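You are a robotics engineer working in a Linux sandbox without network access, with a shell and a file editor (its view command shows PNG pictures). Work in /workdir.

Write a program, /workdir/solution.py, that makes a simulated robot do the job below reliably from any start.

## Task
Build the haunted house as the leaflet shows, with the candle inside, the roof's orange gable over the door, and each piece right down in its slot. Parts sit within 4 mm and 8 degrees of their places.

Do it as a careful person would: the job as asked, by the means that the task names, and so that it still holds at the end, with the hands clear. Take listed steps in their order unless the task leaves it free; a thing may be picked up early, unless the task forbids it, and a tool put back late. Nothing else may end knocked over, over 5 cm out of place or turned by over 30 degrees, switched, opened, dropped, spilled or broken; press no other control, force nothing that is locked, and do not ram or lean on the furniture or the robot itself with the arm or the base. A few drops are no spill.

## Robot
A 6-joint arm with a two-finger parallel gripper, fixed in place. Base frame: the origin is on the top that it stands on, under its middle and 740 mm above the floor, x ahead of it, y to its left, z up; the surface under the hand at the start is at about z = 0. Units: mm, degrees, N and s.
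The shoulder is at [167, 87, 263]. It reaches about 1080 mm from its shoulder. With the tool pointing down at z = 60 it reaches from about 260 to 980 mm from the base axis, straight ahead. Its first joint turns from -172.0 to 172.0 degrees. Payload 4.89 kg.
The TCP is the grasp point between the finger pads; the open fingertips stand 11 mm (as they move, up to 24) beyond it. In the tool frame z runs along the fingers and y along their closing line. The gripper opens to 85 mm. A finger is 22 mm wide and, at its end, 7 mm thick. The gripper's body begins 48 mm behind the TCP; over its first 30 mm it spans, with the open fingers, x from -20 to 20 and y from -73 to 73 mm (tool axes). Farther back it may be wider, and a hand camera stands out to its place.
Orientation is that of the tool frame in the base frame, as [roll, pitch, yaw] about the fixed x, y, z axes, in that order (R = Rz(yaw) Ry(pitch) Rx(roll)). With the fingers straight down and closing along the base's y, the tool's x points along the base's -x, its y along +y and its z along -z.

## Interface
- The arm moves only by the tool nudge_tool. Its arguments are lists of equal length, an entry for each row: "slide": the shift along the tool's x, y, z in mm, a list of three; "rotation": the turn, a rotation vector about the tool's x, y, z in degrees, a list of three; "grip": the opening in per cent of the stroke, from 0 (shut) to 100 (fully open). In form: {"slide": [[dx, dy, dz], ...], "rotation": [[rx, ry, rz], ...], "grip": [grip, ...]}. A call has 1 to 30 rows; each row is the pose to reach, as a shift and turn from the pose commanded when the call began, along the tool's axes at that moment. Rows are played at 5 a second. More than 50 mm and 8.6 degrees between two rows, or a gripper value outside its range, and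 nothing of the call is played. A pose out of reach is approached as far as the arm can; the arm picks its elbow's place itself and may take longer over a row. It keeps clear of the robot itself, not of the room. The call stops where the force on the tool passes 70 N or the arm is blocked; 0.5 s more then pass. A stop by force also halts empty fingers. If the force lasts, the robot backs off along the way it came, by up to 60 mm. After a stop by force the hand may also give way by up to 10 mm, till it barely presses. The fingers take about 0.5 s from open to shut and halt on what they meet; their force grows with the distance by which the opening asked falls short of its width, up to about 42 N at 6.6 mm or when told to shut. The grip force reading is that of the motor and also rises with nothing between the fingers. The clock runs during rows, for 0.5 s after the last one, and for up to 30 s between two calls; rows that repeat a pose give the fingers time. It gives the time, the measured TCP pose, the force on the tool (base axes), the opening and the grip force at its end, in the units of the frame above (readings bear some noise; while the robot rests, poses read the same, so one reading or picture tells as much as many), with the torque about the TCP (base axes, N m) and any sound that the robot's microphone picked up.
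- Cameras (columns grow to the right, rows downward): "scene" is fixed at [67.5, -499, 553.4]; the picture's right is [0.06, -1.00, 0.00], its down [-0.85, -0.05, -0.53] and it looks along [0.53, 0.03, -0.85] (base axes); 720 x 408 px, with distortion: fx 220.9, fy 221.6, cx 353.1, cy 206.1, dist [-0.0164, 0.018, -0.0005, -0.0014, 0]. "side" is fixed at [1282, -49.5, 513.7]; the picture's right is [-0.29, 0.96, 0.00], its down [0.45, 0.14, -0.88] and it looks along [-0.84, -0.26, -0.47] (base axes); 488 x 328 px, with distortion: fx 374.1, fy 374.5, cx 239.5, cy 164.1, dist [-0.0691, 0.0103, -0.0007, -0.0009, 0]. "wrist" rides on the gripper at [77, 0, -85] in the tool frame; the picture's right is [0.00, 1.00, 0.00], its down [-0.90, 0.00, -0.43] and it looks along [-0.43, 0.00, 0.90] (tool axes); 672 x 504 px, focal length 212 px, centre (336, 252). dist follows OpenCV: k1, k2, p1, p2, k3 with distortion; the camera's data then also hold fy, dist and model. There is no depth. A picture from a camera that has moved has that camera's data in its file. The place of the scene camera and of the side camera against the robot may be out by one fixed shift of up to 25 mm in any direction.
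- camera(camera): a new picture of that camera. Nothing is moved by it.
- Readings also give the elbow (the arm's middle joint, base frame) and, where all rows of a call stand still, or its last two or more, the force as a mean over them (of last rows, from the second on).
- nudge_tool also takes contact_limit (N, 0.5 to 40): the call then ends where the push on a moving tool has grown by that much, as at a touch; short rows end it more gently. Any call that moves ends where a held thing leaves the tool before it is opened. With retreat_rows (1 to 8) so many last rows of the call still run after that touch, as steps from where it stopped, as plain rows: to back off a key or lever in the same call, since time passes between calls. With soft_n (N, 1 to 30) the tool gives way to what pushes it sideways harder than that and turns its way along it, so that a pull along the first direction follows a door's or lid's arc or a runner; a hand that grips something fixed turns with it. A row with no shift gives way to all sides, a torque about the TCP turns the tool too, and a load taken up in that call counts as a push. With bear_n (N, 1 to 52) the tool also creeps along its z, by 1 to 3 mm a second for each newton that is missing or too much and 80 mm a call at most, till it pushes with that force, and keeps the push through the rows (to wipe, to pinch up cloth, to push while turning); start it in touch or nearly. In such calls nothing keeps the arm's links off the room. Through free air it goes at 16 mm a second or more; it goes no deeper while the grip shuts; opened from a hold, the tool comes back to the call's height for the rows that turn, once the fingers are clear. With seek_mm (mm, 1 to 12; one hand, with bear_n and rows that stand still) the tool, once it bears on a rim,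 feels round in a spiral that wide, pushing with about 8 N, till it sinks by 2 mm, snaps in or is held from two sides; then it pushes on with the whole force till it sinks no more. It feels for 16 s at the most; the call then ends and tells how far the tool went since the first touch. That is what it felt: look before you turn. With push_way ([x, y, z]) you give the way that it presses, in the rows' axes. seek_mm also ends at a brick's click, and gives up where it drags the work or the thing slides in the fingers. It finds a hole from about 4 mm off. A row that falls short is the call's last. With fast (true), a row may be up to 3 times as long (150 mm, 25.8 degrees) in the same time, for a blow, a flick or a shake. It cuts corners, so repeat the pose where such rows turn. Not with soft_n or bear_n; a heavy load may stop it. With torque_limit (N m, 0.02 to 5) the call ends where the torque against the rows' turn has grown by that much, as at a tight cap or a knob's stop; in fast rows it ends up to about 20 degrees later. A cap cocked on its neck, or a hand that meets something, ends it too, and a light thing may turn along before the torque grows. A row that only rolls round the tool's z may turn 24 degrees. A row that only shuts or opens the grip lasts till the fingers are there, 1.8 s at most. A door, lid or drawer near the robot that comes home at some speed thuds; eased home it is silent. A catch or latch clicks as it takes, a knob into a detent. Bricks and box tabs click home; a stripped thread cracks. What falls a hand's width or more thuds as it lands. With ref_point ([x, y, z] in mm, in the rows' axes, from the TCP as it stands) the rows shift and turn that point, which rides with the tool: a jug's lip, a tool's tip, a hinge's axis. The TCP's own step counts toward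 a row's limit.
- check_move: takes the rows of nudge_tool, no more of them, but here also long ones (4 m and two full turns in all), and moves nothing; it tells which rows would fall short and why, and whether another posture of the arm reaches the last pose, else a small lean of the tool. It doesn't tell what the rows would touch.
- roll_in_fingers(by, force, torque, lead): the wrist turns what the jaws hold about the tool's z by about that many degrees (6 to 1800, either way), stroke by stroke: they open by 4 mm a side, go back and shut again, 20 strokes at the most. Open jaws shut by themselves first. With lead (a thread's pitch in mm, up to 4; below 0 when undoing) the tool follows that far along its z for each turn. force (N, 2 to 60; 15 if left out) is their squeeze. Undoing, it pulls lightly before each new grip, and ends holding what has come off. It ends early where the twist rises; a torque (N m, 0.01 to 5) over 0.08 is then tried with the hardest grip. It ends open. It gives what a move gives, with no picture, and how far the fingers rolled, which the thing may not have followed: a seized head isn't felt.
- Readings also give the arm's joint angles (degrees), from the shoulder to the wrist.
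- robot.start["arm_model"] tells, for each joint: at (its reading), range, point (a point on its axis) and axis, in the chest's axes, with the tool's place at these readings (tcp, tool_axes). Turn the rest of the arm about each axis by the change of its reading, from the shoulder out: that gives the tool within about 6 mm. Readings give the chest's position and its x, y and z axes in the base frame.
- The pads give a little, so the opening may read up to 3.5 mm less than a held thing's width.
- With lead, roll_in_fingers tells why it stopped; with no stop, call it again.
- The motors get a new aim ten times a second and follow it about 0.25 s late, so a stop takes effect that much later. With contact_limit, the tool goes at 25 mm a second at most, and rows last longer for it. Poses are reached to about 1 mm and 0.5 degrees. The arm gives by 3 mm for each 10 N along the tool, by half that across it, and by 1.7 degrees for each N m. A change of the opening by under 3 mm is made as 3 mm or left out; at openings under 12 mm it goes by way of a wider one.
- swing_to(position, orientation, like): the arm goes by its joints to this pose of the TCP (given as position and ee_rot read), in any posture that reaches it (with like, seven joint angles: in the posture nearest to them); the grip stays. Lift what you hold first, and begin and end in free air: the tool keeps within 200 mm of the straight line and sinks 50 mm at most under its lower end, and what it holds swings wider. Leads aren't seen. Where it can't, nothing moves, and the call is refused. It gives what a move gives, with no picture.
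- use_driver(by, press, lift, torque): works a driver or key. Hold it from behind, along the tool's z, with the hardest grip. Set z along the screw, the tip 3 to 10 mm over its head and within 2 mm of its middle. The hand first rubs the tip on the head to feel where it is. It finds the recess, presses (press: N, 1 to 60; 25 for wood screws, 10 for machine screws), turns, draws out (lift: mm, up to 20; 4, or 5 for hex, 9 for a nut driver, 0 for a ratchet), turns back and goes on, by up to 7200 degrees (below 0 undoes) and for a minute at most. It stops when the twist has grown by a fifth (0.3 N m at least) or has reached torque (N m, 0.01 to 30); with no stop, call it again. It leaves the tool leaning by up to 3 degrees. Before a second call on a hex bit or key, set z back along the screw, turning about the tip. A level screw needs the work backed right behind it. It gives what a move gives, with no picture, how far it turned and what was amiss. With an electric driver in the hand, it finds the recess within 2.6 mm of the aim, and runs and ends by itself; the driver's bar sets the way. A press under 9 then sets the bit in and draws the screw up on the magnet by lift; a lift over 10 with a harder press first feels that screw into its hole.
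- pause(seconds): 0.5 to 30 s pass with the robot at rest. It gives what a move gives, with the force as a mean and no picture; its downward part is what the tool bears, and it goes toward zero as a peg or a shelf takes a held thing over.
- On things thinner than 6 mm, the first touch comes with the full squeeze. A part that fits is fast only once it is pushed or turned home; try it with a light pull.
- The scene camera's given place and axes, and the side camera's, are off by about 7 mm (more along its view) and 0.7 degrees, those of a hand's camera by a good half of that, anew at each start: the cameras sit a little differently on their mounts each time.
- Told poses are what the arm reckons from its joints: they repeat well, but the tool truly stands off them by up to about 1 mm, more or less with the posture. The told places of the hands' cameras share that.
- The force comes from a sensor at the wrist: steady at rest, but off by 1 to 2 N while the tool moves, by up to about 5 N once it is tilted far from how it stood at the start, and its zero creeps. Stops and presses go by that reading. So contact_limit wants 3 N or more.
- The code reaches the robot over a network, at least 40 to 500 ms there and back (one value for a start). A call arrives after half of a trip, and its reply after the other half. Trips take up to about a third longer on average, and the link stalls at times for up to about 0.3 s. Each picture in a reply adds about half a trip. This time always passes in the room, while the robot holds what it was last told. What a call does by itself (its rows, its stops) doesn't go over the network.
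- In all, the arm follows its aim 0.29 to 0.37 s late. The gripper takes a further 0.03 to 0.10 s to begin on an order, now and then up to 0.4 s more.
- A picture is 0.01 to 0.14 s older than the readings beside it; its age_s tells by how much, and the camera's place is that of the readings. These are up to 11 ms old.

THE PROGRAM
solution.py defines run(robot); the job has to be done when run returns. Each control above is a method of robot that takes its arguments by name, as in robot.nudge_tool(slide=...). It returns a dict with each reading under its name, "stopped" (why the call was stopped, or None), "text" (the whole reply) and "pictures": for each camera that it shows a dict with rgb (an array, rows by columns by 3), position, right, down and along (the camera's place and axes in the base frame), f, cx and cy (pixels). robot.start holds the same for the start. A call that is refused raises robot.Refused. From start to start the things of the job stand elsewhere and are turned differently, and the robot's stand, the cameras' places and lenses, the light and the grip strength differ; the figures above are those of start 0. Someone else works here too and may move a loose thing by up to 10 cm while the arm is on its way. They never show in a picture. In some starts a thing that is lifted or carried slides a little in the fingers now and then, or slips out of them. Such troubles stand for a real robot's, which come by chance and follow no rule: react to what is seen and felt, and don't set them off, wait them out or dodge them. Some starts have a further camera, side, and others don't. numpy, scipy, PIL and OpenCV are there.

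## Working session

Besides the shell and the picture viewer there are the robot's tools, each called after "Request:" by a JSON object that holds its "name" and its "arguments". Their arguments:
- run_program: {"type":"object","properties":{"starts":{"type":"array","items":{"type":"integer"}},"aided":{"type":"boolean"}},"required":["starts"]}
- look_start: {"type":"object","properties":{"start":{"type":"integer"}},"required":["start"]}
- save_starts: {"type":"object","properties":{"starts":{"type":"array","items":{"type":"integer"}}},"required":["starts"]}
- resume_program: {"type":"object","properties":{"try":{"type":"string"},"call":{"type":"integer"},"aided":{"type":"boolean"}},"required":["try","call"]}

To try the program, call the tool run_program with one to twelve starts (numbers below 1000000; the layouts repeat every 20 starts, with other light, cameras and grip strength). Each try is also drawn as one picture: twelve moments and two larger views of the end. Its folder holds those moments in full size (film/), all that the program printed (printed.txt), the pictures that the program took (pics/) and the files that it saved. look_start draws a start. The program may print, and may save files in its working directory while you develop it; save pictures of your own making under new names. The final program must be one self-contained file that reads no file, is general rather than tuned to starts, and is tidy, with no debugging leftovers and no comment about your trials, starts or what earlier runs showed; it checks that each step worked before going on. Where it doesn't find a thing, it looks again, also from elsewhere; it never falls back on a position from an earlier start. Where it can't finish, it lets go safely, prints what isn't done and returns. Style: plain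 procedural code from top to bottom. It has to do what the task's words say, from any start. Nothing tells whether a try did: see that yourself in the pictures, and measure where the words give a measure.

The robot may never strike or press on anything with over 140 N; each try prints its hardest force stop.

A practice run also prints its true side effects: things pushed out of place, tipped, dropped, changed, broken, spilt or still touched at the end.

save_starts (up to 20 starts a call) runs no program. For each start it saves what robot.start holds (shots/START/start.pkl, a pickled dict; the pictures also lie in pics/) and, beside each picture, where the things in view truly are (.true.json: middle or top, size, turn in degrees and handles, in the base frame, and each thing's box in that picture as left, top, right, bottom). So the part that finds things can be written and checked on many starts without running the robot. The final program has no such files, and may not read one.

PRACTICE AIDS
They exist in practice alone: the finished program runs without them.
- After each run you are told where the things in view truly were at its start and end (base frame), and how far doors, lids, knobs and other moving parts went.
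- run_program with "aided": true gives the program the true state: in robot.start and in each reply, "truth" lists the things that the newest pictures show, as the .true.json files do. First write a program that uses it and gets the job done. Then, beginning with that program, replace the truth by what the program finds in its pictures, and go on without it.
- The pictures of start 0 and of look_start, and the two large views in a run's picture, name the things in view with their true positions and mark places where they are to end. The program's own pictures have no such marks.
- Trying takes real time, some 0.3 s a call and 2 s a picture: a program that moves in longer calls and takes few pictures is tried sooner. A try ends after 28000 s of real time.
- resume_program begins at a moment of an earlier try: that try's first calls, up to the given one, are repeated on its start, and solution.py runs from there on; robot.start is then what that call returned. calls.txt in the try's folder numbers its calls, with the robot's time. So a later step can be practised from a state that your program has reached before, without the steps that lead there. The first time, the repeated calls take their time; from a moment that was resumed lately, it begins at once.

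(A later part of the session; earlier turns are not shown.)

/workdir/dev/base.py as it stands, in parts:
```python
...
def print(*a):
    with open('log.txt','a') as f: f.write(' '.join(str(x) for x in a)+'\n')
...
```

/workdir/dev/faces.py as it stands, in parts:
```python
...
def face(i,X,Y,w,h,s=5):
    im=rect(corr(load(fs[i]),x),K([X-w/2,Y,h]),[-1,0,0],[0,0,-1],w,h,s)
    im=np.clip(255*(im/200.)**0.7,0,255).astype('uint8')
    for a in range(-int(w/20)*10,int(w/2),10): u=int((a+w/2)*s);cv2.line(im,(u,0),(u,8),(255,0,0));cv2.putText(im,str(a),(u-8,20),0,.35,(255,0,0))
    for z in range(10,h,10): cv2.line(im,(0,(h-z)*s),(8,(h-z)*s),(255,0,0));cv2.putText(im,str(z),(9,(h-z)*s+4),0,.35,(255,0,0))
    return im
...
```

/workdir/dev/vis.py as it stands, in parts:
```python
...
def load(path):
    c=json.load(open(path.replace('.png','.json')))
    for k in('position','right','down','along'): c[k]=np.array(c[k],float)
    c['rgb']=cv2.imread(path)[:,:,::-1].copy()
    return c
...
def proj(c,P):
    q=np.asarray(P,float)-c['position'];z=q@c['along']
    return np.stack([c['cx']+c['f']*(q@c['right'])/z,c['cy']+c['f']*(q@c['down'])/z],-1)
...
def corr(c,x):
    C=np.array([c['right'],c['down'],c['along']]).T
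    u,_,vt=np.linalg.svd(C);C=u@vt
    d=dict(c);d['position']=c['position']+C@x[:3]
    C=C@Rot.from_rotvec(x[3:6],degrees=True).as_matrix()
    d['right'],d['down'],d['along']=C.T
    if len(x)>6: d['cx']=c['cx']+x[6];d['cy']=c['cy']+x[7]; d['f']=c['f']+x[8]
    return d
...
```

View /workdir/pics/a.png

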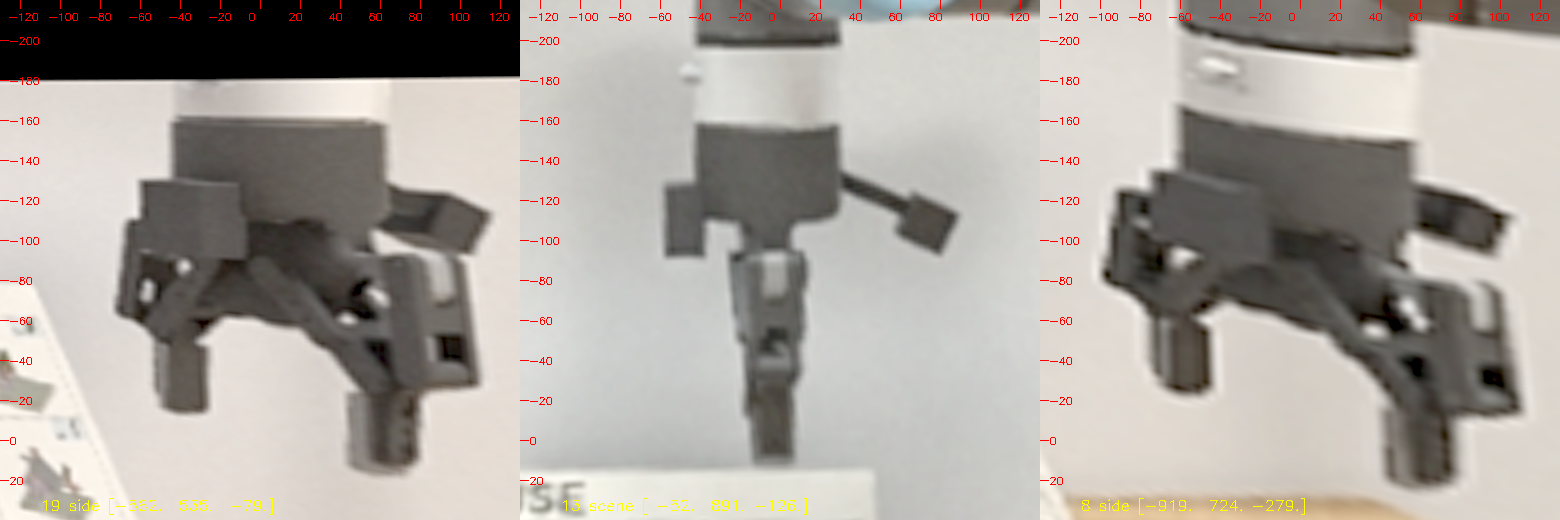

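```bash
cd /workdir && mkdir -p src && cat > src/a_geo.py <<'E'
"""Builds the haunted house kit in the order of its leaflet.

Every piece is found by matching a drawing of it to the wrist camera's pictures. A grip is
chosen that clears everything near by, the piece is lowered by feel, and its seat is checked
in a new picture. Lengths are in mm, angles in degrees, poses are 4 x 4 matrices.
"""
from itertools import product
from types import SimpleNamespace

import cv2
import numpy as np
from numpy.linalg import inv, norm
from scipy.optimize import least_squares
from scipy.spatial.transform import Rotation


# ---------------------------------------------------------------- poses

def shift(x=0.0, y=0.0, z=0.0):
    pose = np.eye(4)
    pose[:3, 3] = x, y, z
    return pose


def turn(x=0.0, y=0.0, z=0.0):
    """The pose that turns by this rotation vector."""
    pose = np.eye(4)
    pose[:3, :3] = Rotation.from_rotvec([x, y, z], degrees=True).as_matrix()
    return pose


def rotation_vector(pose):
    return Rotation.from_matrix(pose[:3, :3]).as_rotvec(degrees=True)


def moved(pose, points):
    return points @ pose[:3, :3].T + pose[:3, 3]


def heading(pose):
    return np.degrees(np.arctan2(pose[1, 0] , pose[0, 0]))


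def slant(pose):
    """How far a pose's z axis is from the vertical."""
    return np.degrees(np.arccos(np.clip(pose[2, 2], -1, 1)))


# ---------------------------------------------------------------- shapes

def mirrored(*half):
    """A symmetric outline from the x, z pairs of its right half."""
    half = np.reshape(half, (-1, 2)).astype(float)
    return np.vstack([half, half[half[:, 0] > 0][::-1] * [-1, 1]])


def oblong(x, y, length, width):
    return np.array([x, y]) + np.array([[-1, -1], [1, -1], [1, 1], [-1, 1]]) * [length / 2, width / 2]


def oval(x, y, length, width, corners=24):
    angles = np.arange(corners) * 2 * np.pi / corners
    return np.column_stack([x + length / 2 * np.cos(angles), y + width / 2 * np.sin(angles)])


def edge_samples(start, end, normals, spacing, round_only=False):
    """Points along an edge, each with its direction and the normals of the two faces beside it."""
    length = norm(end - start)
    count = max(1, round(length / spacing))
    return [[*(start + (end - start) * (i + 0.5) / count), *(end - start) / length,
             *normals[0], *normals[1], round_only] for i in range(count)]


def mark(outline, level, axis, side, spacing=3):
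    """The edges of something drawn on, or cut into, a face."""
    corners = np.insert(outline, axis, level, axis=1)
    normal = np.eye(3)[axis] * side
    return [sample for start, end in zip(corners, np.roll(corners, -1, axis=0))
            for sample in edge_samples(start, end, (normal, normal), spacing)]


def prism(outline, low, high, axis=1, spacing=3):
    """An outline drawn out along one axis, with its edges and a map of the distance from it."""
    if cv2.contourArea(outline.astype(np.float32), oriented=True) < 0:
        outline = outline[::-1]
    along = np.roll(outline, -1, axis=0) - outline
    sides = np.insert(along[:, ::-1] * [1, -1] / norm(along, axis=1)[:, None], axis, 0, axis=1)
    ends = [np.insert(outline, axis, level, axis=1) for level in (low, high)]
    edges = []
    for i, side in enumerate(sides):
        for corners, sign in zip(ends, (-1, 1)):
            edges += edge_samples(corners[i], corners[(i + 1) % len(sides)],
                                  (side, sign * np.eye(3)[axis]), spacing)
        edges += edge_samples(ends[0][i], ends[1][i], (side, sides[i - 1]), spacing,
                              side @ sides[i - 1] > 0.85)
    origin = outline.min(axis=0) - 30
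    inside = np.zeros((2 * np.ptp(outline, axis=0) + 121).astype(int)[::-1], np.uint8)
    cv2.fillPoly(inside, [np.round((outline - origin) * 32).astype(np.int32)], 1, shift=4)
    distance = (cv2.distanceTransform(1 - inside, cv2.DIST_L2, 5)
                - cv2.distanceTransform(inside, cv2.DIST_L2, 5) + inside) / 2
    corners = np.vstack(ends)
    return SimpleNamespace(axis=axis, origin=origin, distance=distance, edges=edges,
                           corners=corners, low=corners.min(axis=0), high=corners.max(axis=0))


def block(x, y, length, width, low, high, spacing=3):
    return prism(oblong(x, y, length, width), low, high, 2, spacing)


def solid_distance(solid, points):
    """How far points lie outside a prism; below 0 inside it."""
    flat = (np.delete(points, solid.axis, axis=-1) - solid.origin) * 2
    cell = np.clip(np.round(flat), 0, np.array(solid.distance.shape[::-1]) - 1).astype(int)
    across = solid.distance[cell[..., 1], cell[..., 0]] + np.maximum(norm(flat - cell, axis=-1) - 1, 0) / 2
    depth = points[..., solid.axis]
    beyond = np.maximum(solid.low[solid.axis] - depth, depth - solid.high[solid.axis])
    return np.hypot(np.maximum(across, 0), np.maximum(beyond, 0)) + np.minimum(np.maximum(across, beyond), 0)


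def thing(name, solids, marks=(), **more):
    """A rigid thing made of prisms; its pose stays None until it has been seen."""
    edges = np.array([e for solid in solids for e in solid.edges] + list(marks))
    corners = np.vstack([solid.corners for solid in solids])
    return SimpleNamespace(name=name, solids=solids, edges=edges, corners=corners, pose=None,
                           middle=(corners.min(axis=0) + corners.max(axis=0)) / 2, **more)


def distance_to(item, points):
    local = moved(inv(item.pose), points)
    return np.min([solid_distance(solid, local) for solid in item.solids], axis=0)


def hidden(items, points, eye):
    """Which of the points cannot be seen from the eye because of these things."""
    covered = np.zeros(len(points), bool)
    for item in items:
        start, end = moved(inv(item.pose), points), moved(inv(item.pose), eye)
        way = end - start + 1e-9
        for solid in item.solids:
            bounds = np.sort([(solid.low + 0.3 - start) / way, (solid.high - 0.3 - start) / way], axis=0)
            enter, leave = np.maximum(bounds[0].max(axis=1), 0), np.minimum(bounds[1].min(axis=1), 1)
            near = np.flatnonzero((enter < leave) & ~covered)
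            steps = np.linspace(enter[near], leave[near], 26)[1:-1, :, None]
            covered[near] = (solid_distance(solid, start[near] + steps * way[near]) < -0.3).any(axis=0)
    return covered


def fingertip(opening):
    """How far the fingertips stand beyond the TCP at this opening."""
    return np.sqrt(57.5 ** 2 - (opening / 2 - 5.7) ** 2) - 33


def hand(opening):
    """The gripper with its camera and the wrist, in the tool's frame."""
    y, z = opening / 2, fingertip(opening)
    pad = np.array([[y, z], [y + 7.5, z], [y + 9, z - 38], [y, z - 38]])
    links = np.array([[y + 1, z - 38], [y + 31, z - 38], [y + 33, z - 48], [66 + y / 7, -78],
                      [60 + y / 7, -92], [5, -92], [5, -72]])
    solids = [prism(pad * [side, 1], -11, 11, 0) for side in (-1, 1)]
    solids += [prism(links * [side, 1], -17, 17, 0, 6) for side in (-1, 1)]
    solids += [block(0, 0, 40, 70, -110, -62, 6), block(-42, 0, 22, 54, -128, -92, 6),
               block(80, 0, 32, 46, -124, -90, 6), prism(oval(0, 0, 78, 78), -200, -110, 2, 12),
               prism(oval(0, 0, 116, 116), -300, -200, 2, 20)]
    return thing("hand", solids)
E
cat > src/b_kit.py <<'E'


# ---------------------------------------------------------------- the kit

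THICK = 5.0
BOARD_TOP, HOLDER_TOP, PLINTH_TOP = 6.0, 18.0, 24.0


def tab(x, width, depth=11.4):
    """The x, z pairs along one side of a chamfered tab, going down; x is that side."""
    return x, 0, x, 3 - depth, x - width, -depth


def flat(name, outline, drawn=(), **more):
    marks = [e for side in (-1, 1) for shape in drawn for e in mark(shape, side * THICK / 2, 1, side)]
    return thing(name, [prism(outline, -THICK / 2, THICK / 2, spacing=2.5)], marks, **more)


def make_kit():
    kit = {}
    gable = (0, 135.4, 37, 95, 39.5, 82, 40.3, 74, 40.3, 39, 45.7, 39, 45.7, 84.8, 56, 73.5, 56, 0,
             34, 0, 34, -8.4, 32, -11.4, 20, -11.4, 18, -8.4, 18, 0)
    items = [
        flat("door wall", mirrored(*gable, 12, 0, 12, 37, 0, 48),
             [oval(0, 76, 24, 24), oblong(-26, 30, 14, 22), oblong(26, 30, 14, 22)]),
        flat("window wall", mirrored(*gable), [oblong(0, 45, 26, 38)]),
        flat("side wall", mirrored(52, 78, 52, 0, 44, 0, 40.7, 6, 40.7, 39, 35.3, 39, 35.3, 6, 32, 0),
             [oblong(-16, 39.5, 16, 26), oblong(16, 39.5, 16, 26)]),
        flat("crown", mirrored(0, 124, 5, 120, 7.5, 82.5, 20, 85.5, 23.5, 105, 29, 104, 27.5, 86, 39, 84.5, 38, 78,
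                               23, 78, 10, 66, 11, 0, 2.7, 0, 2.7, 37)),
        flat("trunk", mirrored(2.7, 37, 2.7, 68, 5, 73, 10, 72, 11, 65, 22, 66, 28, 86, 34, 84, 30, 64, 41, 62, 40, 55,
                               25, 56, 11, 50, 11, 16, 17, 0, 9, 0, 9, -8.4, 7, -11.4)),
        flat("fence", mirrored(0, 41, 4, 35, 4, 29, 9, 29, 9, 35, 13, 41, 17, 35, 17, 29, 22, 29, 22, 35, 26, 41,
                               30, 35, 30, 0, 15, 0, 15, -8.4, 13, -11.4),
             [oblong(x, 15, 5, 15) for x in (-19.5, -6.5, 6.5, 19.5)]),
        flat("gravestone", mirrored(0, 42, 6, 40.8, 11.3, 37.3, 14.8, 32, 16, 26, 16, 0, 11, 0, 11, -8.4, 9, -11.4),
             [mirrored(2, 34.5, 2, 28.5, 7.5, 28.5, 7.5, 24.5, 2, 24.5, 2, 11)]),
        flat("bat", mirrored(0, 35, 2, 35, 4, 40, 6, 32, 8, 30, 19, 38, 35, 34, 33, 21, 26, 22, 20, 17, 13, 20, 6.5, 15,
                             6, 0, 4.5, 0, 4.5, -6, 3, -9)),
        flat("ghost", mirrored(0, 56, 5.4, 55, 10, 52, 13, 47.4, 14, 42, 14, 29, 21, 31, 20, 26, 14, 19, 17, 0,
                               7, 0, 7, -8.4, 5, -11.4), [oval(-5, 41, 5, 7, 8), oval(5, 41, 5, 7, 8), oval(0, 31, 5, 7, 8)]),
        thing("roof", [prism(mirrored(9, 91.6, 9, 71, 73, 0, 66.5, 0, 0, 73.5), -58, 58, spacing=4)],
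              mark(oblong(0, 36, 9.4, 9.4), 91.6, 2, 1) + mark(oblong(0, -40, 9.4, 5.4), 91.6, 2, 1)
              + mark(mirrored(0, 73.5, 20, 51.5), -58, 1, -1)),
        thing("chimney", [block(0, 0, 25, 25, 32, 37), block(0, 0, 20, 20, 0, 32), block(0, 0, 9, 9, -9, 0)]),
        thing("candle", [prism(oval(0, 0, 36, 36), 0, 36, 2), prism(oval(0, 0, 6, 6, 12), 38, 50, 2)]),
    ]
    slots = [(-66, -13, 16.4), (-14, -13, 16.4), (-66, 63, 16.4), (-14, 63, 16.4), (79, 35, 18.4),
             (60, -34, 14.4), (100, -66, 22.4), (-88, -68, 30.4), (8, -68, 30.4)]
    drawn = [oblong(x, y, length, 5.4) for x, y, length in slots] + [oval(-40, 25, 38, 38)]
    drawn += [oval(x, y, 14, 12, 12) for x, y in ((-40.5, -26.4), (-37.5, -42.1), (-40.5, -57.8), (-37.5, -73.4))]
    items.append(thing("plinth", [block(0, 0, 250, 170, BOARD_TOP, PLINTH_TOP, 5)],
                       [e for shape in drawn for e in mark(shape, PLINTH_TOP, 2, 1, 4)]))
    items.append(thing("board", [block(0, 20, 860, 320, 0, BOARD_TOP, 10)]))
    return {i.name: i for i in items}
E
cat > dev/ov.py <<'E'
import sys,glob,json
exec(open('/workdir/src/a_geo.py').read()+open('/workdir/src/b_kit.py').read())
sys.path.insert(0,'/workdir/dev')
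import vis
def cam(f,x=np.zeros(6)):
    c=vis.corr(vis.load(f),x);T=np.eye(4);T[:3,0],T[:3,1],T[:3,2],T[:3,3]=c['right'],c['down'],c['along'],c['position'];c['T']=T;return c
def vis_edges(item,c,others=()):
    e=item.edges;P=moved(item.pose,e[:,:3]);eye=moved(inv(item.pose),c['position'])-e[:,:3]
    a=(eye*e[:,6:9]).sum(1)>0;b=(eye*e[:,9:12]).sum(1)>0
    ok=np.where(e[:,12]>0,a^b,a|b)&~hidden([item,*others],P,c['position'])
    return P[ok],e[ok,3:6]@item.pose[:3,:3].T
def overlay(item,c,size=440,others=()):
    P,T=vis_edges(item,c,others);uv=vis.proj(c,P);m=(uv.min(0)+uv.max(0))/2;s=size/(np.ptp(uv,axis=0).max()*1.15+4)
    M=np.array([[-s,0,size/2+s*m[0]],[0,-s,size/2+s*m[1]]]);im=cv2.warpAffine(c['rgb'],M,(size,size),flags=cv2.INTER_CUBIC)
    im=np.clip(255*(im/230.)**0.7,0,255).astype('uint8')
    for a,b in zip(vis.proj(c,P-T*.6),vis.proj(c,P+T*.6)): cv2.line(im,tuple(((M@[*a,1])*16).astype(int)),tuple(((M@[*b,1])*16).astype(int)),(0,255,255),1,cv2.LINE_AA,4)
    return im
def sheet(ims,cols,f='/workdir/pics/a.png'):
    ims=list(ims)
    while len(ims)%cols: ims.append(ims[0]*0)
    cv2.imwrite(f,np.vstack([np.hstack(ims[i:i+cols]) for i in range(0,len(ims),cols)])[:,:,::-1])
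if __name__=='__main__':
    kit=make_kit();fs=sorted(glob.glob('/workdir/runs/005_start1/pics/*wrist.png'));x=np.load('/workdir/dev/x005.npy');K=shift(490,-254)@turn(z=180)
    ims=[]
    for n,i,p in(('door wall',16,shift(-215,135,18)),('side wall',13,shift(-215,50,6)),('crown',8,shift(375,40,6)),('trunk',8,shift(375,130,18)),('fence',13,shift(-190,-30,18)),('gravestone',14,shift(-375,-30,18)),('bat',8,shift(205,-40,18)),('ghost',8,shift(300,-40,18)),('roof',8,shift(235,105,6)),('chimney',13,shift(-256,-78,15)@turn(z=44)),('candle',2,shift(-73,-127,6)),('plinth',2,shift())):
        kit[n].pose=K@p;ims.append(overlay(kit[n],cam(fs[i],x)))
    sheet(ims,4)
E
python dev/ov.py
```

```text
(no output)
```

View /workdir/pics/a.png

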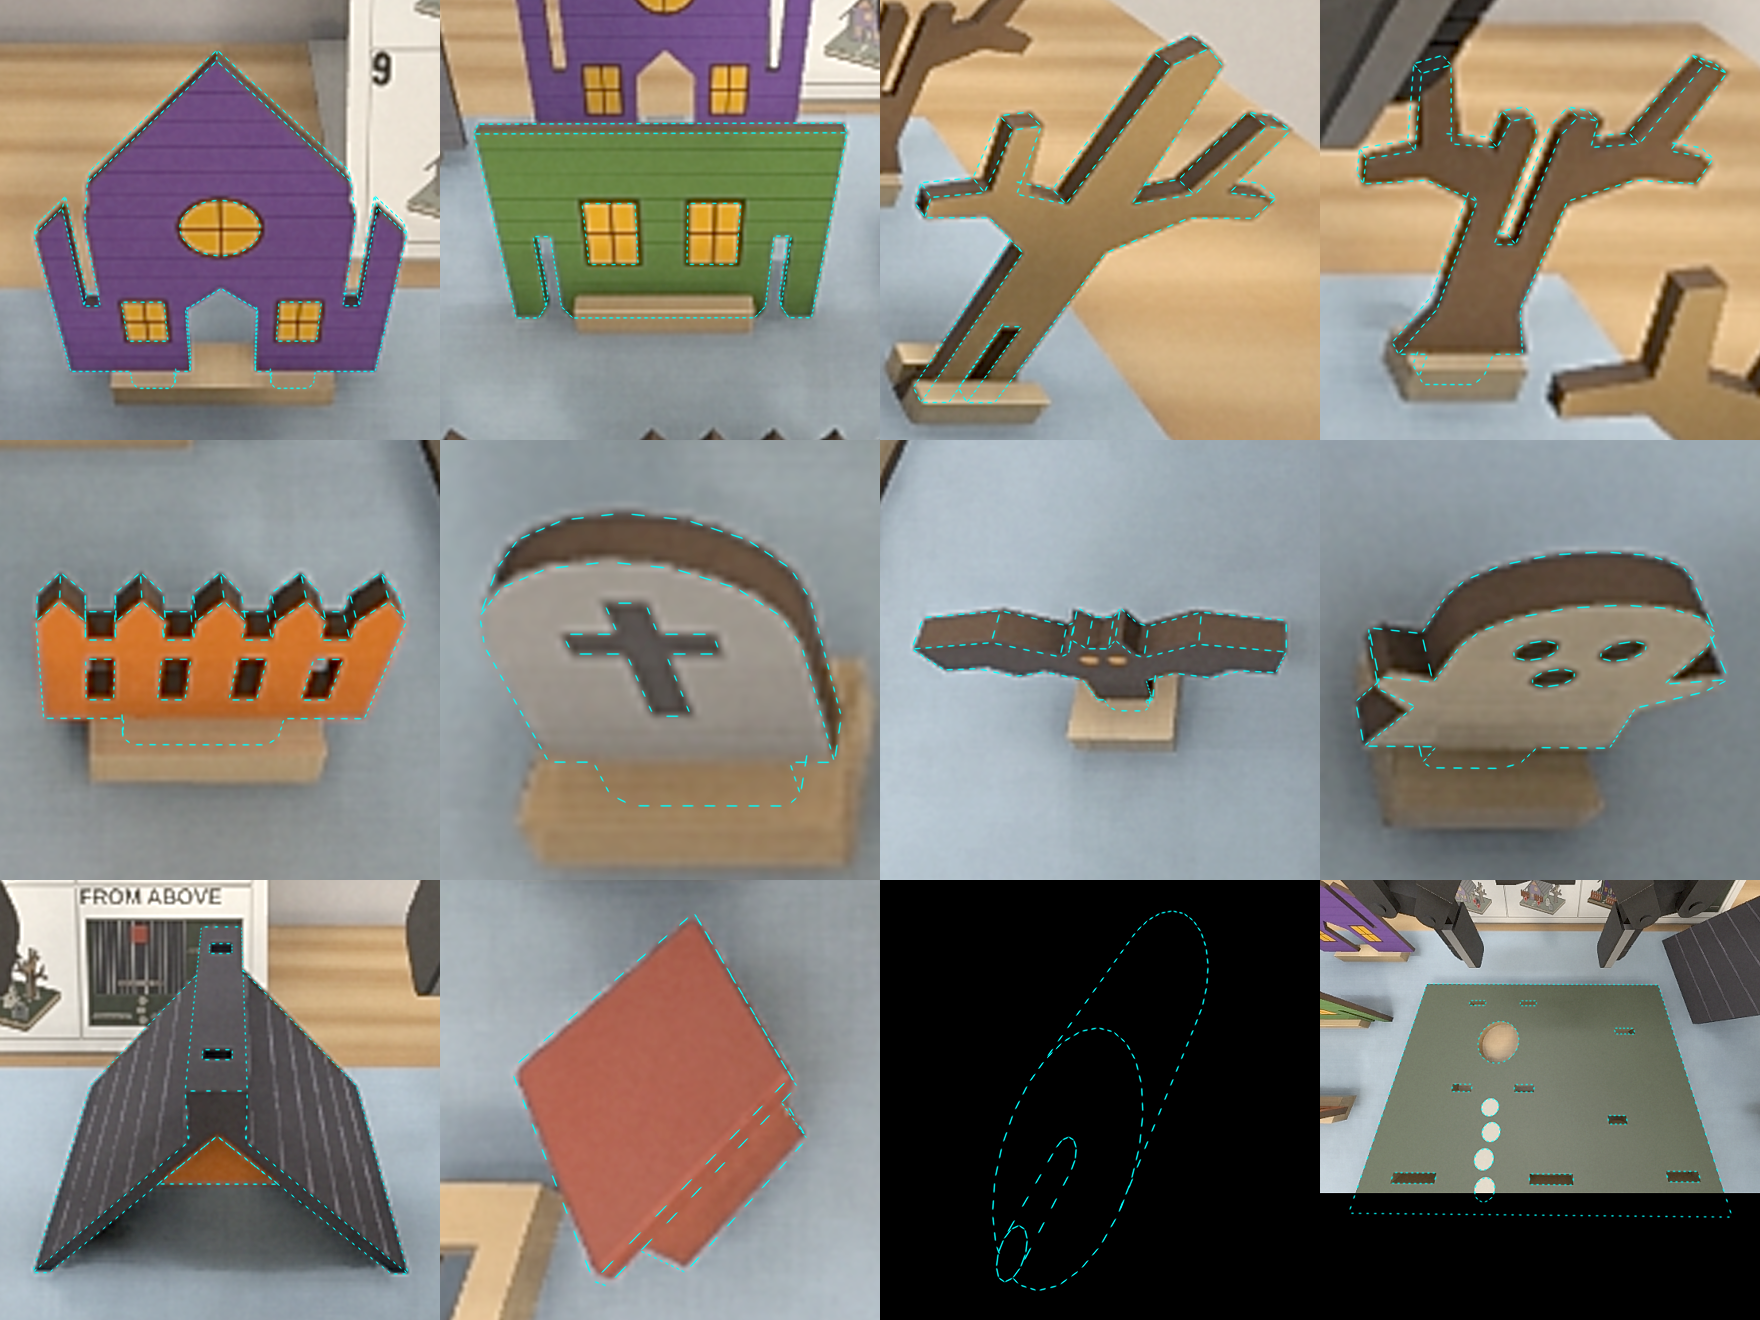

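```bash
cd /workdir && python - <<'E'
import cv2,numpy as np
ims=[]
for s in range(20):
    im=cv2.imread(f'shots/{s}/pics/000_wrist.png')[:392];g=cv2.GaussianBlur(im.astype('float32'),(0,0),.7)
    m=np.sqrt((cv2.Sobel(g,-1,1,0,ksize=1)**2+cv2.Sobel(g,-1,0,1,ksize=1)**2).sum(2))/2
    print(s,'%.2f %.2f'%(np.percentile(m,25),np.median(m)),end='; ')
    im=cv2.resize(im,None,fx=.55,fy=.55,interpolation=cv2.INTER_AREA);cv2.putText(im,str(s),(4,16),0,.55,(0,255,255),1);ims.append(im)
cv2.imwrite('pics/a.png',np.vstack([np.hstack(ims[i:i+5]) for i in range(0,20,5)]))
E
```

```text
0 0.96 2.34; 1 1.39 2.93; 2 1.55 2.57; 3 1.08 2.59; 4 0.76 1.40; 5 1.20 2.27; 6 1.16 2.18; 7 2.18 3.54; 8 2.00 3.26; 9 1.03 1.83; 10 0.93 2.00; 11 1.66 2.99; 12 1.21 2.22; 13 0.81 1.67; 14 1.36 2.45; 15 1.10 2.47; 16 1.20 2.93; 17 1.74 3.17; 18 0.92 1.72; 19 1.21 2.76; 
```

View /workdir/pics/a.png

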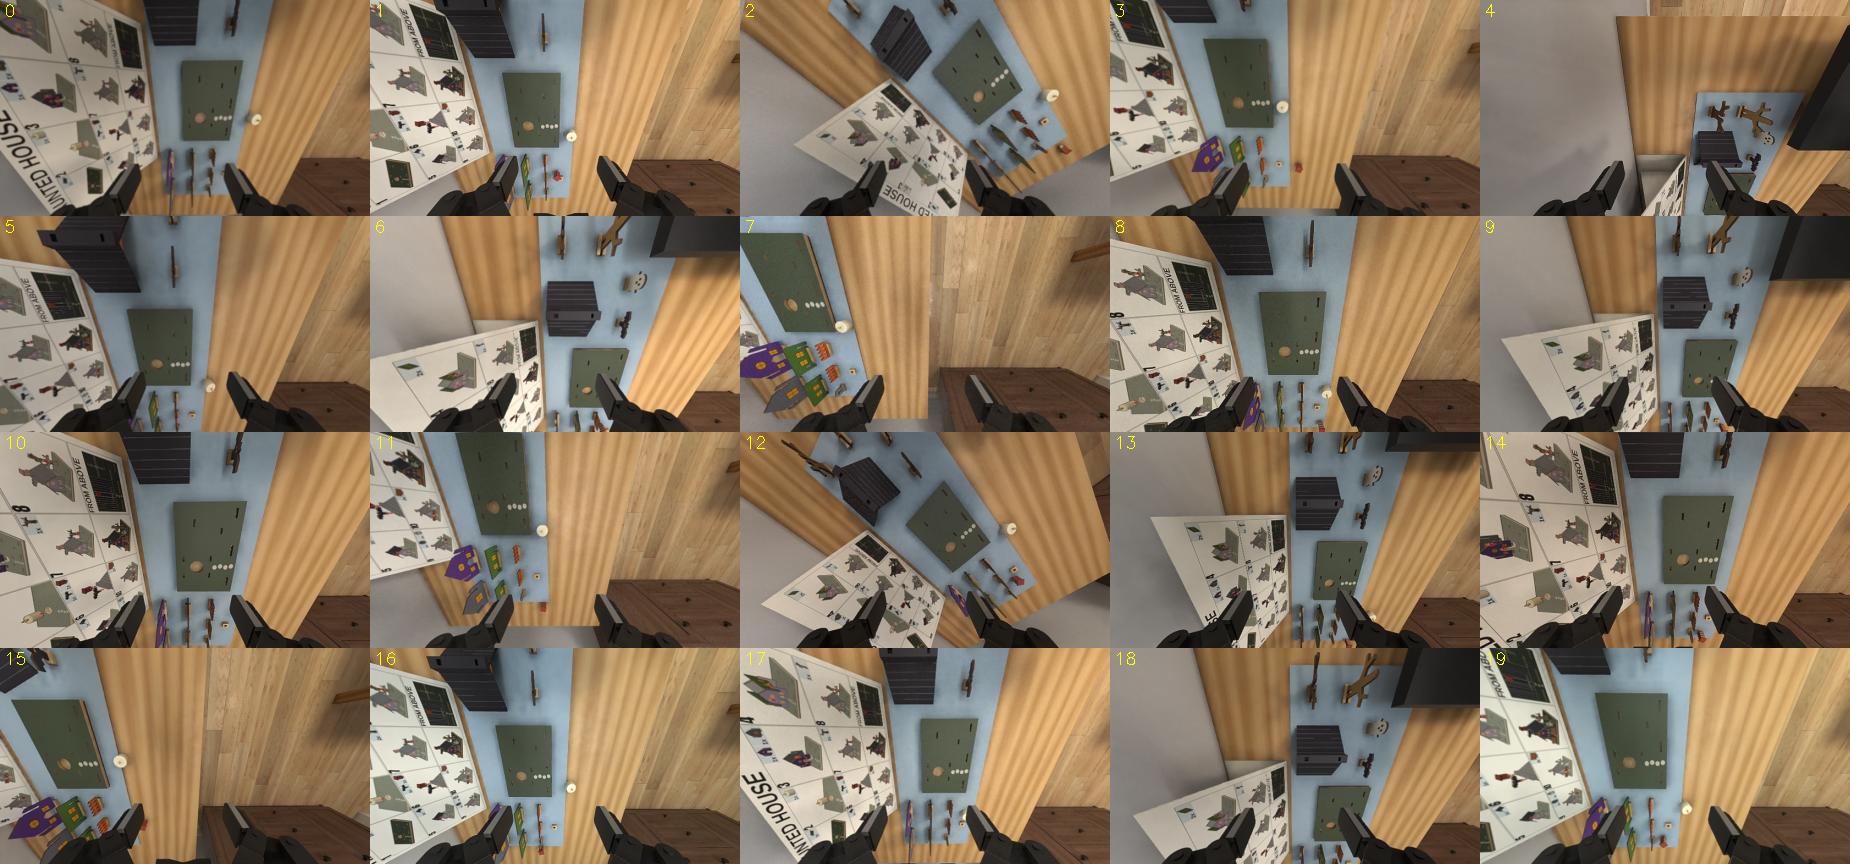

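```bash
cd /workdir && cat > src/c_vision.py <<'E'


# ---------------------------------------------------------------- pictures

SLIDING = np.array([30, 30, 0, 0, 0, 15])      # how far x, y, z and the turns about them may be out
ROCKING = np.array([30, 30, 10, 20, 20, 15])
DIRECTIONS = 8


def make_view(picture, mount, gripper):
    """A wrist picture with its camera's pose and its gradients."""
    told = np.eye(4)
    axes = np.column_stack([picture[key] for key in ("right", "down", "along")])
    told[:3, :3], told[:3, 3] = Rotation.from_matrix(axes).as_matrix(), picture["position"]
    rgb = cv2.GaussianBlur(picture["rgb"].astype(np.float32), (0, 0), 0.6)
    across, down = (cv2.Sobel(rgb, -1, dx, 1 - dx, ksize=1) / 2 for dx in (1, 0))
    grain = np.percentile(np.sqrt((across ** 2 + down ** 2).sum(axis=2)), 25)
    return SimpleNamespace(told=told, pose=told @ mount, rgb=rgb, across=across, down=down, gripper=gripper,
                           weakest=max(3 * grain, 2.5), focal=picture["f"], maps=None,
                           centre=np.array([picture["cx"], picture["cy"]]), size=np.array(rgb.shape[1::-1]))


def project(view, points):
    local = moved(inv(view.pose), points)
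    return view.centre + view.focal * local[..., :2] / np.maximum(local[..., 2:], 1)


def in_picture(view, pixels, margin=4):
    return ((pixels > margin) & (pixels < view.size - 1 - margin)).all(axis=-1)


def sample(image, pixels):
    return cv2.remap(image, pixels.astype(np.float32), None, cv2.INTER_CUBIC, borderMode=cv2.BORDER_REPLICATE)


def seen_edges(item, pose, view, others=()):
    """The item's visible edge points, their pixels, and the directions across the edges there."""
    edges, eye = item.edges, view.pose[:3, 3]
    sight = moved(inv(pose), eye) - edges[:, :3]
    first, second = ((sight * edges[:, i:i + 3]).sum(axis=1) > 0 for i in (6, 9))
    edges = edges[np.where(edges[:, 12] > 0, first ^ second, first | second)]
    points = moved(pose, edges[:, :3])
    pixels = project(view, points)
    along = project(view, moved(pose, edges[:, :3] + edges[:, 3:6])) - pixels
    length = norm(along, axis=1)
    itself = SimpleNamespace(pose=pose, solids=item.solids)
    keep = in_picture(view, pixels) & (length > 0.15) & ~hidden([itself, *others], points, eye)
    return edges[keep, :3], pixels[keep], along[keep][:, ::-1] * [1, -1] / length[keep, None]


def nearest_edges(view, pixels, normals, reach):
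    """How many pixels along its normal each point is from an edge in the picture, and its strength."""
    steps = np.arange(-reach - 0.5, reach + 0.6, 0.5)
    line = pixels[:, None] + normals[:, None] * steps[:, None]
    across, down = sample(view.across, line), sample(view.down, line)
    u, v = normals[:, None, :1], normals[:, None, 1:]
    strength, aslant = norm(across * u + down * v, axis=2), norm(across * v - down * u, axis=2)
    before, here, after = strength[:, :-2], strength[:, 1:-1], strength[:, 2:]
    peaks = (here >= before) & (here > after) & (here > view.weakest) & (here > 1.3 * aslant[:, 1:-1])
    merit = peaks * np.sqrt(here) * np.exp(-(steps[1:-1] / reach) ** 2)
    best = np.arange(len(pixels)), merit.argmax(axis=1)
    bend = np.minimum(before[best] - 2 * here[best] + after[best], -1e-6)
    offsets = steps[1:-1][best[1]] + np.clip(0.25 * (before[best] - after[best]) / bend, -0.5, 0.5)
    return offsets, here[best] * peaks[best]


def edge_pairs(item, pose, view, others, reach):
    """Model points matched with edges in the picture: points, edge pixels, normals and weights."""
    points, pixels, normals = seen_edges(item, pose, view, [view.gripper, *others])
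    if len(points) == 0:
        return points, pixels, normals, np.zeros(0)
    offsets, strength = nearest_edges(view, pixels, normals, reach)
    return points, pixels + normals * offsets[:, None], normals, strength / (strength + view.weakest)


def misfit(view, pose, pairs):
    points, pixels, normals, weights = pairs
    return ((project(view, moved(pose, points)) - pixels) * normals).sum(axis=1) * weights


def agreement(item, pose, views, others):
    """The share of the item's visible edges that the pictures show just where they should be."""
    found = total = 0
    for view in views:
        points, pixels, normals, weights = edge_pairs(item, pose, view, others, 1.5)
        offsets = misfit(view, pose, (points, pixels, normals, 1))
        found += ((weights > 0) * np.exp(-(offsets / 0.9) ** 2)).sum()
        total += len(points)
    return found / max(total, 25)


def adjusted(pose, middle, change, axes=np.eye(4)):
    """The pose after a shift, and a turn about the thing's middle, along the given axes."""
    frame = axes.copy()
    frame[:3, 3] = moved(pose, middle)
    return frame @ shift(*change[:3]) @ turn(*change[3:]) @ inv(frame) @ pose


def refine(item, pose, views, others, freedom, reaches=(3, 2, 1.5, 1.5), axes=np.eye(4)):
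    """Pulls a pose onto the edges in the pictures; returns it with how well it agrees."""
    spread = np.diag(freedom)[:, freedom > 0]
    for reach in reaches:
        pairs = [edge_pairs(item, pose, view, others, reach) for view in views]

        def errors(change):
            trial = adjusted(pose, item.middle, spread @ change, axes)
            return np.concatenate([misfit(v, trial, p) for v, p in zip(views, pairs)] + [2 * change])

        change = least_squares(errors, np.zeros(spread.shape[1]), loss="soft_l1", f_scale=reach / 8, max_nfev=12).x
        pose = adjusted(pose, item.middle, spread @ change, axes)
    return pose, agreement(item, pose, views, others)


def calibrate(plinth, views):
    """Finds the plinth's pose together with how the camera truly sits on its mount."""
    start, found = plinth.pose, np.zeros(9)

    def apply(values):
        mount = shift(*values[:3]) @ turn(*values[3:6])
        for view in views:
            view.pose = view.told @ mount
        plinth.pose = start @ shift(*values[6:8]) @ turn(z=values[8])
        return mount

    for reach in (12, 8, 5, 3, 2, 1.5, 1.5):
        pairs = [edge_pairs(plinth, plinth.pose, view, [], reach) for view in views]

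        def errors(values):
            apply(values)
            return np.concatenate([misfit(v, plinth.pose, p) for v, p in zip(views, pairs)])

        found = least_squares(errors, found, loss="soft_l1", f_scale=reach / 8).x
        mount = apply(found)
    return mount, agreement(plinth, plinth.pose, views, [])
E
cat > dev/load.py <<'E'
import sys,glob,json,re,time,os
for f in ('a_geo','b_kit','c_vision'): exec(compile(open(f'/workdir/src/{f}.py').read(),f,'exec'))
CAM=np.eye(4);CAM[:3,0]=0,1,0;CAM[:3,2]=-np.sin(np.radians(25.5)),0,np.cos(np.radians(25.5));CAM[:3,1]=np.cross(CAM[:3,2],CAM[:3,0]);CAM[:3,3]=77,0,-85
def loadview(f,mount=np.eye(4),w=85):
    c=json.load(open(f.replace('.png','.json')));c['rgb']=cv2.imread(f)[:,:,::-1].copy()
    g=hand(w);v=make_view(c,mount,g);g.pose=v.told@inv(CAM);v.raw=c['rgb'];v.name=f[-13:-10];return v
def overlay(item,pose,v,size=440,others=(),zoom=1.15,col=(0,255,255),im=None):
    P,uv,n=seen_edges(item,pose,v,others)
    c=project(v,moved(pose,item.corners)).clip(-50,700);m=(c.min(0)+c.max(0))/2;s=size/(np.ptp(c,axis=0).max()*zoom+4)
    M=np.array([[-s,0,size/2+s*m[0]],[0,-s,size/2+s*m[1]]]);im=cv2.warpAffine(v.raw,M,(size,size),flags=cv2.INTER_CUBIC)
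    im=np.clip(255*(im/230.)**0.7,0,255).astype('uint8');t=n[:,::-1]*[1,-1]*min(.7,4/s)
    for a,b in zip(uv-t,uv+t): cv2.line(im,tuple(((M@[*a,1])*16).astype(int)),tuple(((M@[*b,1])*16).astype(int)),col,1,cv2.LINE_AA,4)
    cv2.putText(im,v.name,(3,14),0,.5,(255,0,0));return im
def sheet(ims,cols,f='/workdir/pics/a.png'):
    ims=list(ims)
    while len(ims)%cols: ims.append(ims[0]*0)
    cv2.imwrite(f,np.vstack([np.hstack(ims[i:i+cols]) for i in range(0,len(ims),cols)])[:,:,::-1])
def pics(run): return sorted(glob.glob(f'/workdir/runs/{run}/pics/*wrist.png'))
def show(T): return '(%.2f %.2f %.2f | %.2f sl %.2f)'%(*T[:3,3],heading(T),slant(T))
E
cat > dev/t1.py <<'E'
exec(open('/workdir/dev/load.py').read())
kit=make_kit();K=shift(490,-254)@turn(z=180);fs=pics('005_start1');pl=kit['plinth'];pl.pose=K@shift(3,-2)@turn(z=1)
vs=[loadview(f) for f in fs];t=time.time()
mount,a=calibrate(pl,vs[1:7]);print(mount[:3,3],rotation_vector(mount),a,show(inv(K)@pl.pose),time.time()-t)
for v in vs: v.pose=v.told@mount
for n,p,fr in(('door wall',shift(-215,135,18),SLIDING),('window wall',shift(-360,135,18),SLIDING),('side wall',shift(-215,50,6),SLIDING),('crown',shift(375,40,6),SLIDING),('trunk',shift(375,130,18),SLIDING),('fence',shift(-190,-30,18),SLIDING),('gravestone',shift(-375,-30,18),SLIDING),('bat',shift(205,-40,18),SLIDING),('ghost',shift(300,-40,18),SLIDING),('roof',shift(235,105,6),SLIDING),('chimney',shift(-256,-78,15)@turn(z=44),SLIDING),('candle',shift(-73,-127,6),SLIDING),('plinth',shift(),SLIDING),('board',shift(),SLIDING)):
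    s=''
    for v in vs:
        if len(seen_edges(kit[n],K@p,v,[v.gripper])[0])>40 and norm(v.pose[:3,3]-(K@p)[:3,3])<330:
            T,a=refine(kit[n],K@p,[v],[],fr);d=inv(K@p)@T;s+=' [%.1f %.1f %.1f %.2f]'%(*d[:2,3],heading(d),a)
    print(n,s[:260])
ims=[]
for i in(2,13):
    v=vs[i];P,uv,n=seen_edges(v.gripper,v.gripper.pose,v);im=v.raw.copy();im=np.clip(255*(im/230.)**0.6,0,255).astype('uint8')
    for p in uv: cv2.circle(im,tuple(p.round().astype(int)),1,(0,255,255),-1)
    ims.append(im)
sheet(ims,2)
E
python dev/t1.py
```

```text
[ 3.22101754  4.64468058 -2.95021321] [-0.38710111  0.33246909 -0.12051268] 0.8970389679638879 (-6.51 2.78 0.00 | -0.02 sl 0.00) 0.41380858421325684
door wall  [-6.4 2.8 -0.1 0.75] [-6.7 2.7 -0.0 0.76] [-0.7 2.8 -0.5 0.21] [1.1 1.7 -4.7 0.24] [1.0 2.6 -2.2 0.20] [-1.3 0.9 -4.1 0.22] [-1.4 -0.3 1.9 0.24] [-2.6 0.8 1.1 0.38] [1.2 -0.9 4.8 0.15]
window wall  [-6.4 4.6 1.8 0.62] [-3.2 2.3 -3.6 0.25] [-1.3 -0.3 -0.5 0.24] [-2.3 0.0 0.3 0.47] [-0.3 -0.4 -0.5 0.26]
side wall  [1.6 -0.3 0.8 0.53] [0.5 0.3 -0.9 0.58] [-0.4 -2.8 4.6 0.50] [0.3 -1.7 0.1 0.24] [-3.2 -2.3 0.2 0.24] [-6.0 -1.8 -0.0 0.49] [-0.9 -1.9 -0.0 0.33] [-1.8 1.4 0.1 0.40] [-2.2 -1.5 0.1 0.36] [0.9 -0.6 2.8 0.34] [-0.7 2.5 0.0 0.33]
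crown  [-0.5 1.3 0.3 0.58] [-4.3 -1.4 0.6 0.37] [-2.0 -0.6 1.4 0.22] [-0.3 -0.0 -5.6 0.32] [0.2 1.1 0.9 0.14]
trunk  [-1.7 -0.5 1.2 0.33] [-0.1 3.8 -0.4 0.29] [-1.0 -0.7 3.8 0.17] [1.5 -0.0 -3.6 0.25] [-1.0 2.3 0.2 0.37]
fence  [-0.7 -0.3 -1.2 0.44] [2.3 0.5 -0.0 0.30] [1.7 1.8 3.5 0.27] [0.0 0.2 -0.6 0.21] [-0.8 1.8 1.8 0.42] [0.8 0.3 -0.2 0.26] [1.5 1.5 7.1 0.32]
gravestone  [-1.6 0.6 -0.6 0.43] [-0.3 0.2 1.9 0.30] [-2.4 -0.6 -0.8 0.34] [2.4 -0.6 -1.1 0.46]
bat  [-1.1 1.4 2.2 0.25] [0.5 2.5 0.1 0.42] [0.1 -0.3 1.4 0.14] [-1.0 -0.8 -0.3 0.25] [0.0 0.9 -4.0 0.27] [-3.3 -2.0 0.4 0.30]
ghost  [-1.7 0.8 0.5 0.32] [0.2 1.8 6.7 0.11] [-0.4 -0.4 1.1 0.18] [-3.8 1.1 -6.0 0.30] [0.9 -0.0 -1.1 0.28] [-0.6 -0.5 -5.2 0.22]
roof  [-2.3 -3.9 -2.6 0.24] [1.4 2.1 1.9 0.17] [-1.0 2.1 -1.1 0.35] [-0.8 1.0 -0.8 0.26] [-1.3 -0.6 0.7 0.34] [-1.7 -2.2 0.8 0.34] [0.0 2.7 -0.6 0.48] [-3.0 2.9 -0.2 0.51] [-3.0 2.9 0.2 0.42]
chimney  [-0.3 0.6 1.1 0.19] [-0.5 1.1 0.7 0.14] [-2.4 0.3 -1.0 0.43] [-2.3 2.2 -0.2 0.60]
candle  [-1.4 1.5 4.3 0.31]
plinth  [-2.6 2.8 -0.0 0.44] [-2.2 2.6 -0.0 0.40] [-1.5 2.8 0.0 0.41] [-0.2 3.2 -0.0 0.57] [0.1 3.5 -0.2 0.52] [-3.7 2.8 -0.0 0.57] [-3.9 2.6 1.1 0.39] [0.9 3.0 0.0 0.56] [-3.5 1.6 1.0 0.29]
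board  [0.2 2.2 0.6 0.39] [1.0 3.4 -0.0 0.60] [-1.6 4.4 -0.0 0.58] [6.1 3.2 0.0 0.55] [2.6 3.1 1.0 0.35] [3.2 3.1 0.0 0.53] [-0.1 -1.3 -0.3 0.24]
```

View /workdir/pics/a.png

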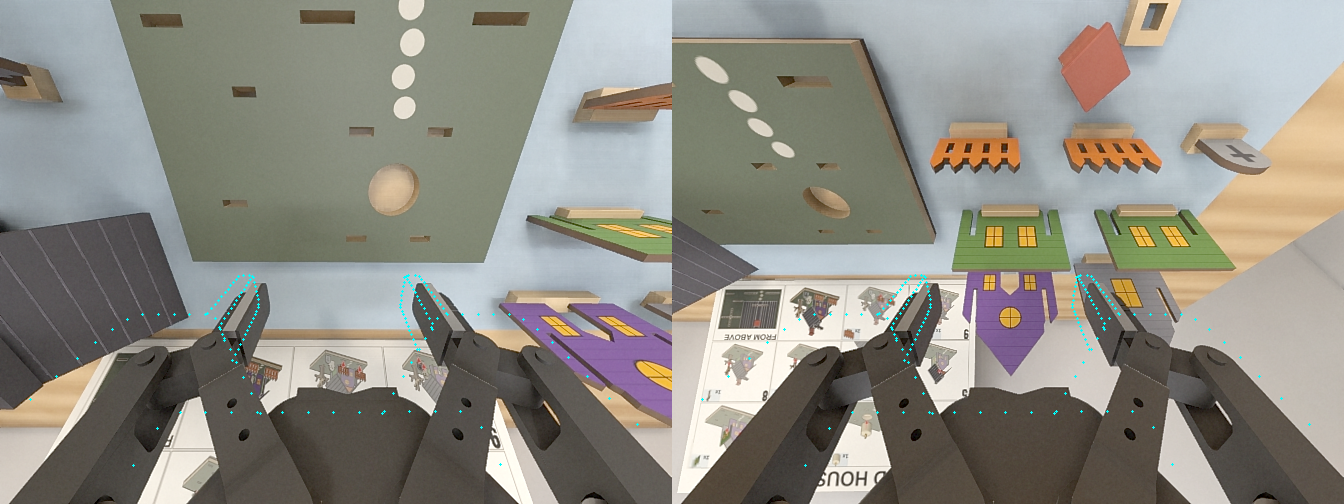

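```bash
cd /workdir && sed -i 's/mount,a=calibrate(pl,vs\[1:7\])/print([round(heading(v.gripper.pose)) for v in vs]);mount,a=calibrate(pl,vs)/' dev/t1.py && python dev/t1.py
```

```text
[180, 90, 90, 90, 90, 90, 90, 90, 90, 90, 90, 90, 90, 90, 90, 90, 90, 90, 90, 90, 90, 90]
[-2.98549737  2.24498837 -4.07287091] [-0.36651062  0.3192953  -0.11791705] 0.8946238447945267 (-0.20 0.11 0.00 | -0.02 sl 0.00) 0.8289718627929688
door wall  [-0.4 0.3 -0.0 0.76] [-0.5 0.1 -0.0 0.73] [0.3 0.1 0.4 0.69] [0.1 0.2 -0.6 0.64] [-0.2 0.0 0.1 0.80] [-0.2 0.0 -0.1 0.76] [-0.0 -0.1 -0.0 0.81] [-0.8 0.4 -0.2 0.76] [-1.0 -0.9 2.6 0.06]
window wall  [1.0 0.1 1.0 0.59] [0.2 -0.8 -1.2 0.68] [-0.2 0.1 -0.4 0.76] [0.3 -0.3 -0.3 0.79] [-0.1 0.4 0.2 0.81] [-3.8 -1.4 3.1 0.19]
side wall  [-0.5 0.2 0.0 0.80] [-0.6 0.0 0.0 0.87] [-0.7 0.7 -0.5 0.83] [-0.0 0.6 -0.2 0.83] [0.2 0.4 -0.0 0.80] [-0.1 0.4 -0.1 0.82] [-0.3 0.2 -0.1 0.83] [-0.3 0.2 -0.0 0.81] [-0.7 0.4 -0.0 0.78] [-0.1 0.2 -0.1 0.80] [-0.1 0.3 0.1 0.69]
crown  [-0.3 0.1 -0.3 0.73] [0.4 -0.0 0.4 0.71] [0.1 0.1 0.6 0.69] [0.1 0.1 -0.0 0.80] [-0.1 0.1 0.0 0.62]
trunk  [-0.4 -0.0 0.3 0.74] [0.5 -0.1 0.9 0.65] [0.2 -0.1 0.9 0.62] [0.2 0.1 0.0 0.63] [-0.1 -0.1 -0.0 0.66]
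fence  [-0.3 -0.7 1.7 0.66] [-0.4 -0.1 0.0 0.76] [-0.1 0.2 0.0 0.78] [-0.2 0.2 -0.1 0.81] [-0.6 0.3 0.1 0.58] [-0.4 0.0 0.1 0.74] [-0.0 0.4 -0.6 0.48]
gravestone  [-0.5 0.4 0.2 0.78] [-0.3 0.3 0.5 0.81] [-0.2 0.2 -0.2 0.72] [-0.5 0.2 0.3 0.76]
bat  [0.1 0.2 0.3 0.53] [-0.6 0.1 -0.1 0.54] [-0.1 -0.2 -0.0 0.72] [0.6 0.0 -0.0 0.82] [-0.1 0.3 0.1 0.59] [-0.1 0.0 0.0 0.71] [0.1 0.2 0.1 0.62]
ghost  [-0.2 -0.3 -0.1 0.73] [-0.2 -0.0 -0.0 0.89] [-0.2 0.2 -0.2 0.74] [-0.4 0.1 0.0 0.72] [0.0 0.2 -0.2 0.69] [-0.1 0.2 -0.1 0.67]
roof  [0.2 -0.0 0.1 0.65] [0.3 0.2 -0.0 0.61] [0.1 -0.2 -0.0 0.74] [-0.4 0.1 -0.1 0.89] [0.3 0.3 -0.1 0.81] [0.1 0.7 -0.1 0.80] [-0.3 0.1 -0.1 0.82] [0.2 0.1 0.0 0.82] [-0.1 0.1 -0.0 0.86]
chimney  [0.2 0.4 0.6 0.69] [-0.3 0.9 0.1 0.45] [0.1 0.2 0.1 0.79]
candle  [-1.8 0.4 -20.8 0.36]
plinth  [-0.2 0.1 -0.0 0.91] [-0.2 -0.1 -0.1 0.92] [-0.4 0.1 -0.0 0.89] [-0.4 0.4 -0.1 0.92] [-0.0 0.1 -0.0 0.93] [0.1 0.1 -0.1 0.90] [-0.3 0.1 -0.0 0.92] [-0.2 0.1 -0.0 0.90]
board  [0.1 -0.3 0.1 0.45] [-0.0 -0.3 -0.1 0.55] [0.0 -0.1 0.0 0.56] [0.0 0.3 -0.0 0.63] [0.0 0.4 -0.0 0.75] [0.2 0.0 -0.1 0.58] [0.2 -0.4 0.0 0.63] [0.1 0.4 -0.0 0.71]
```

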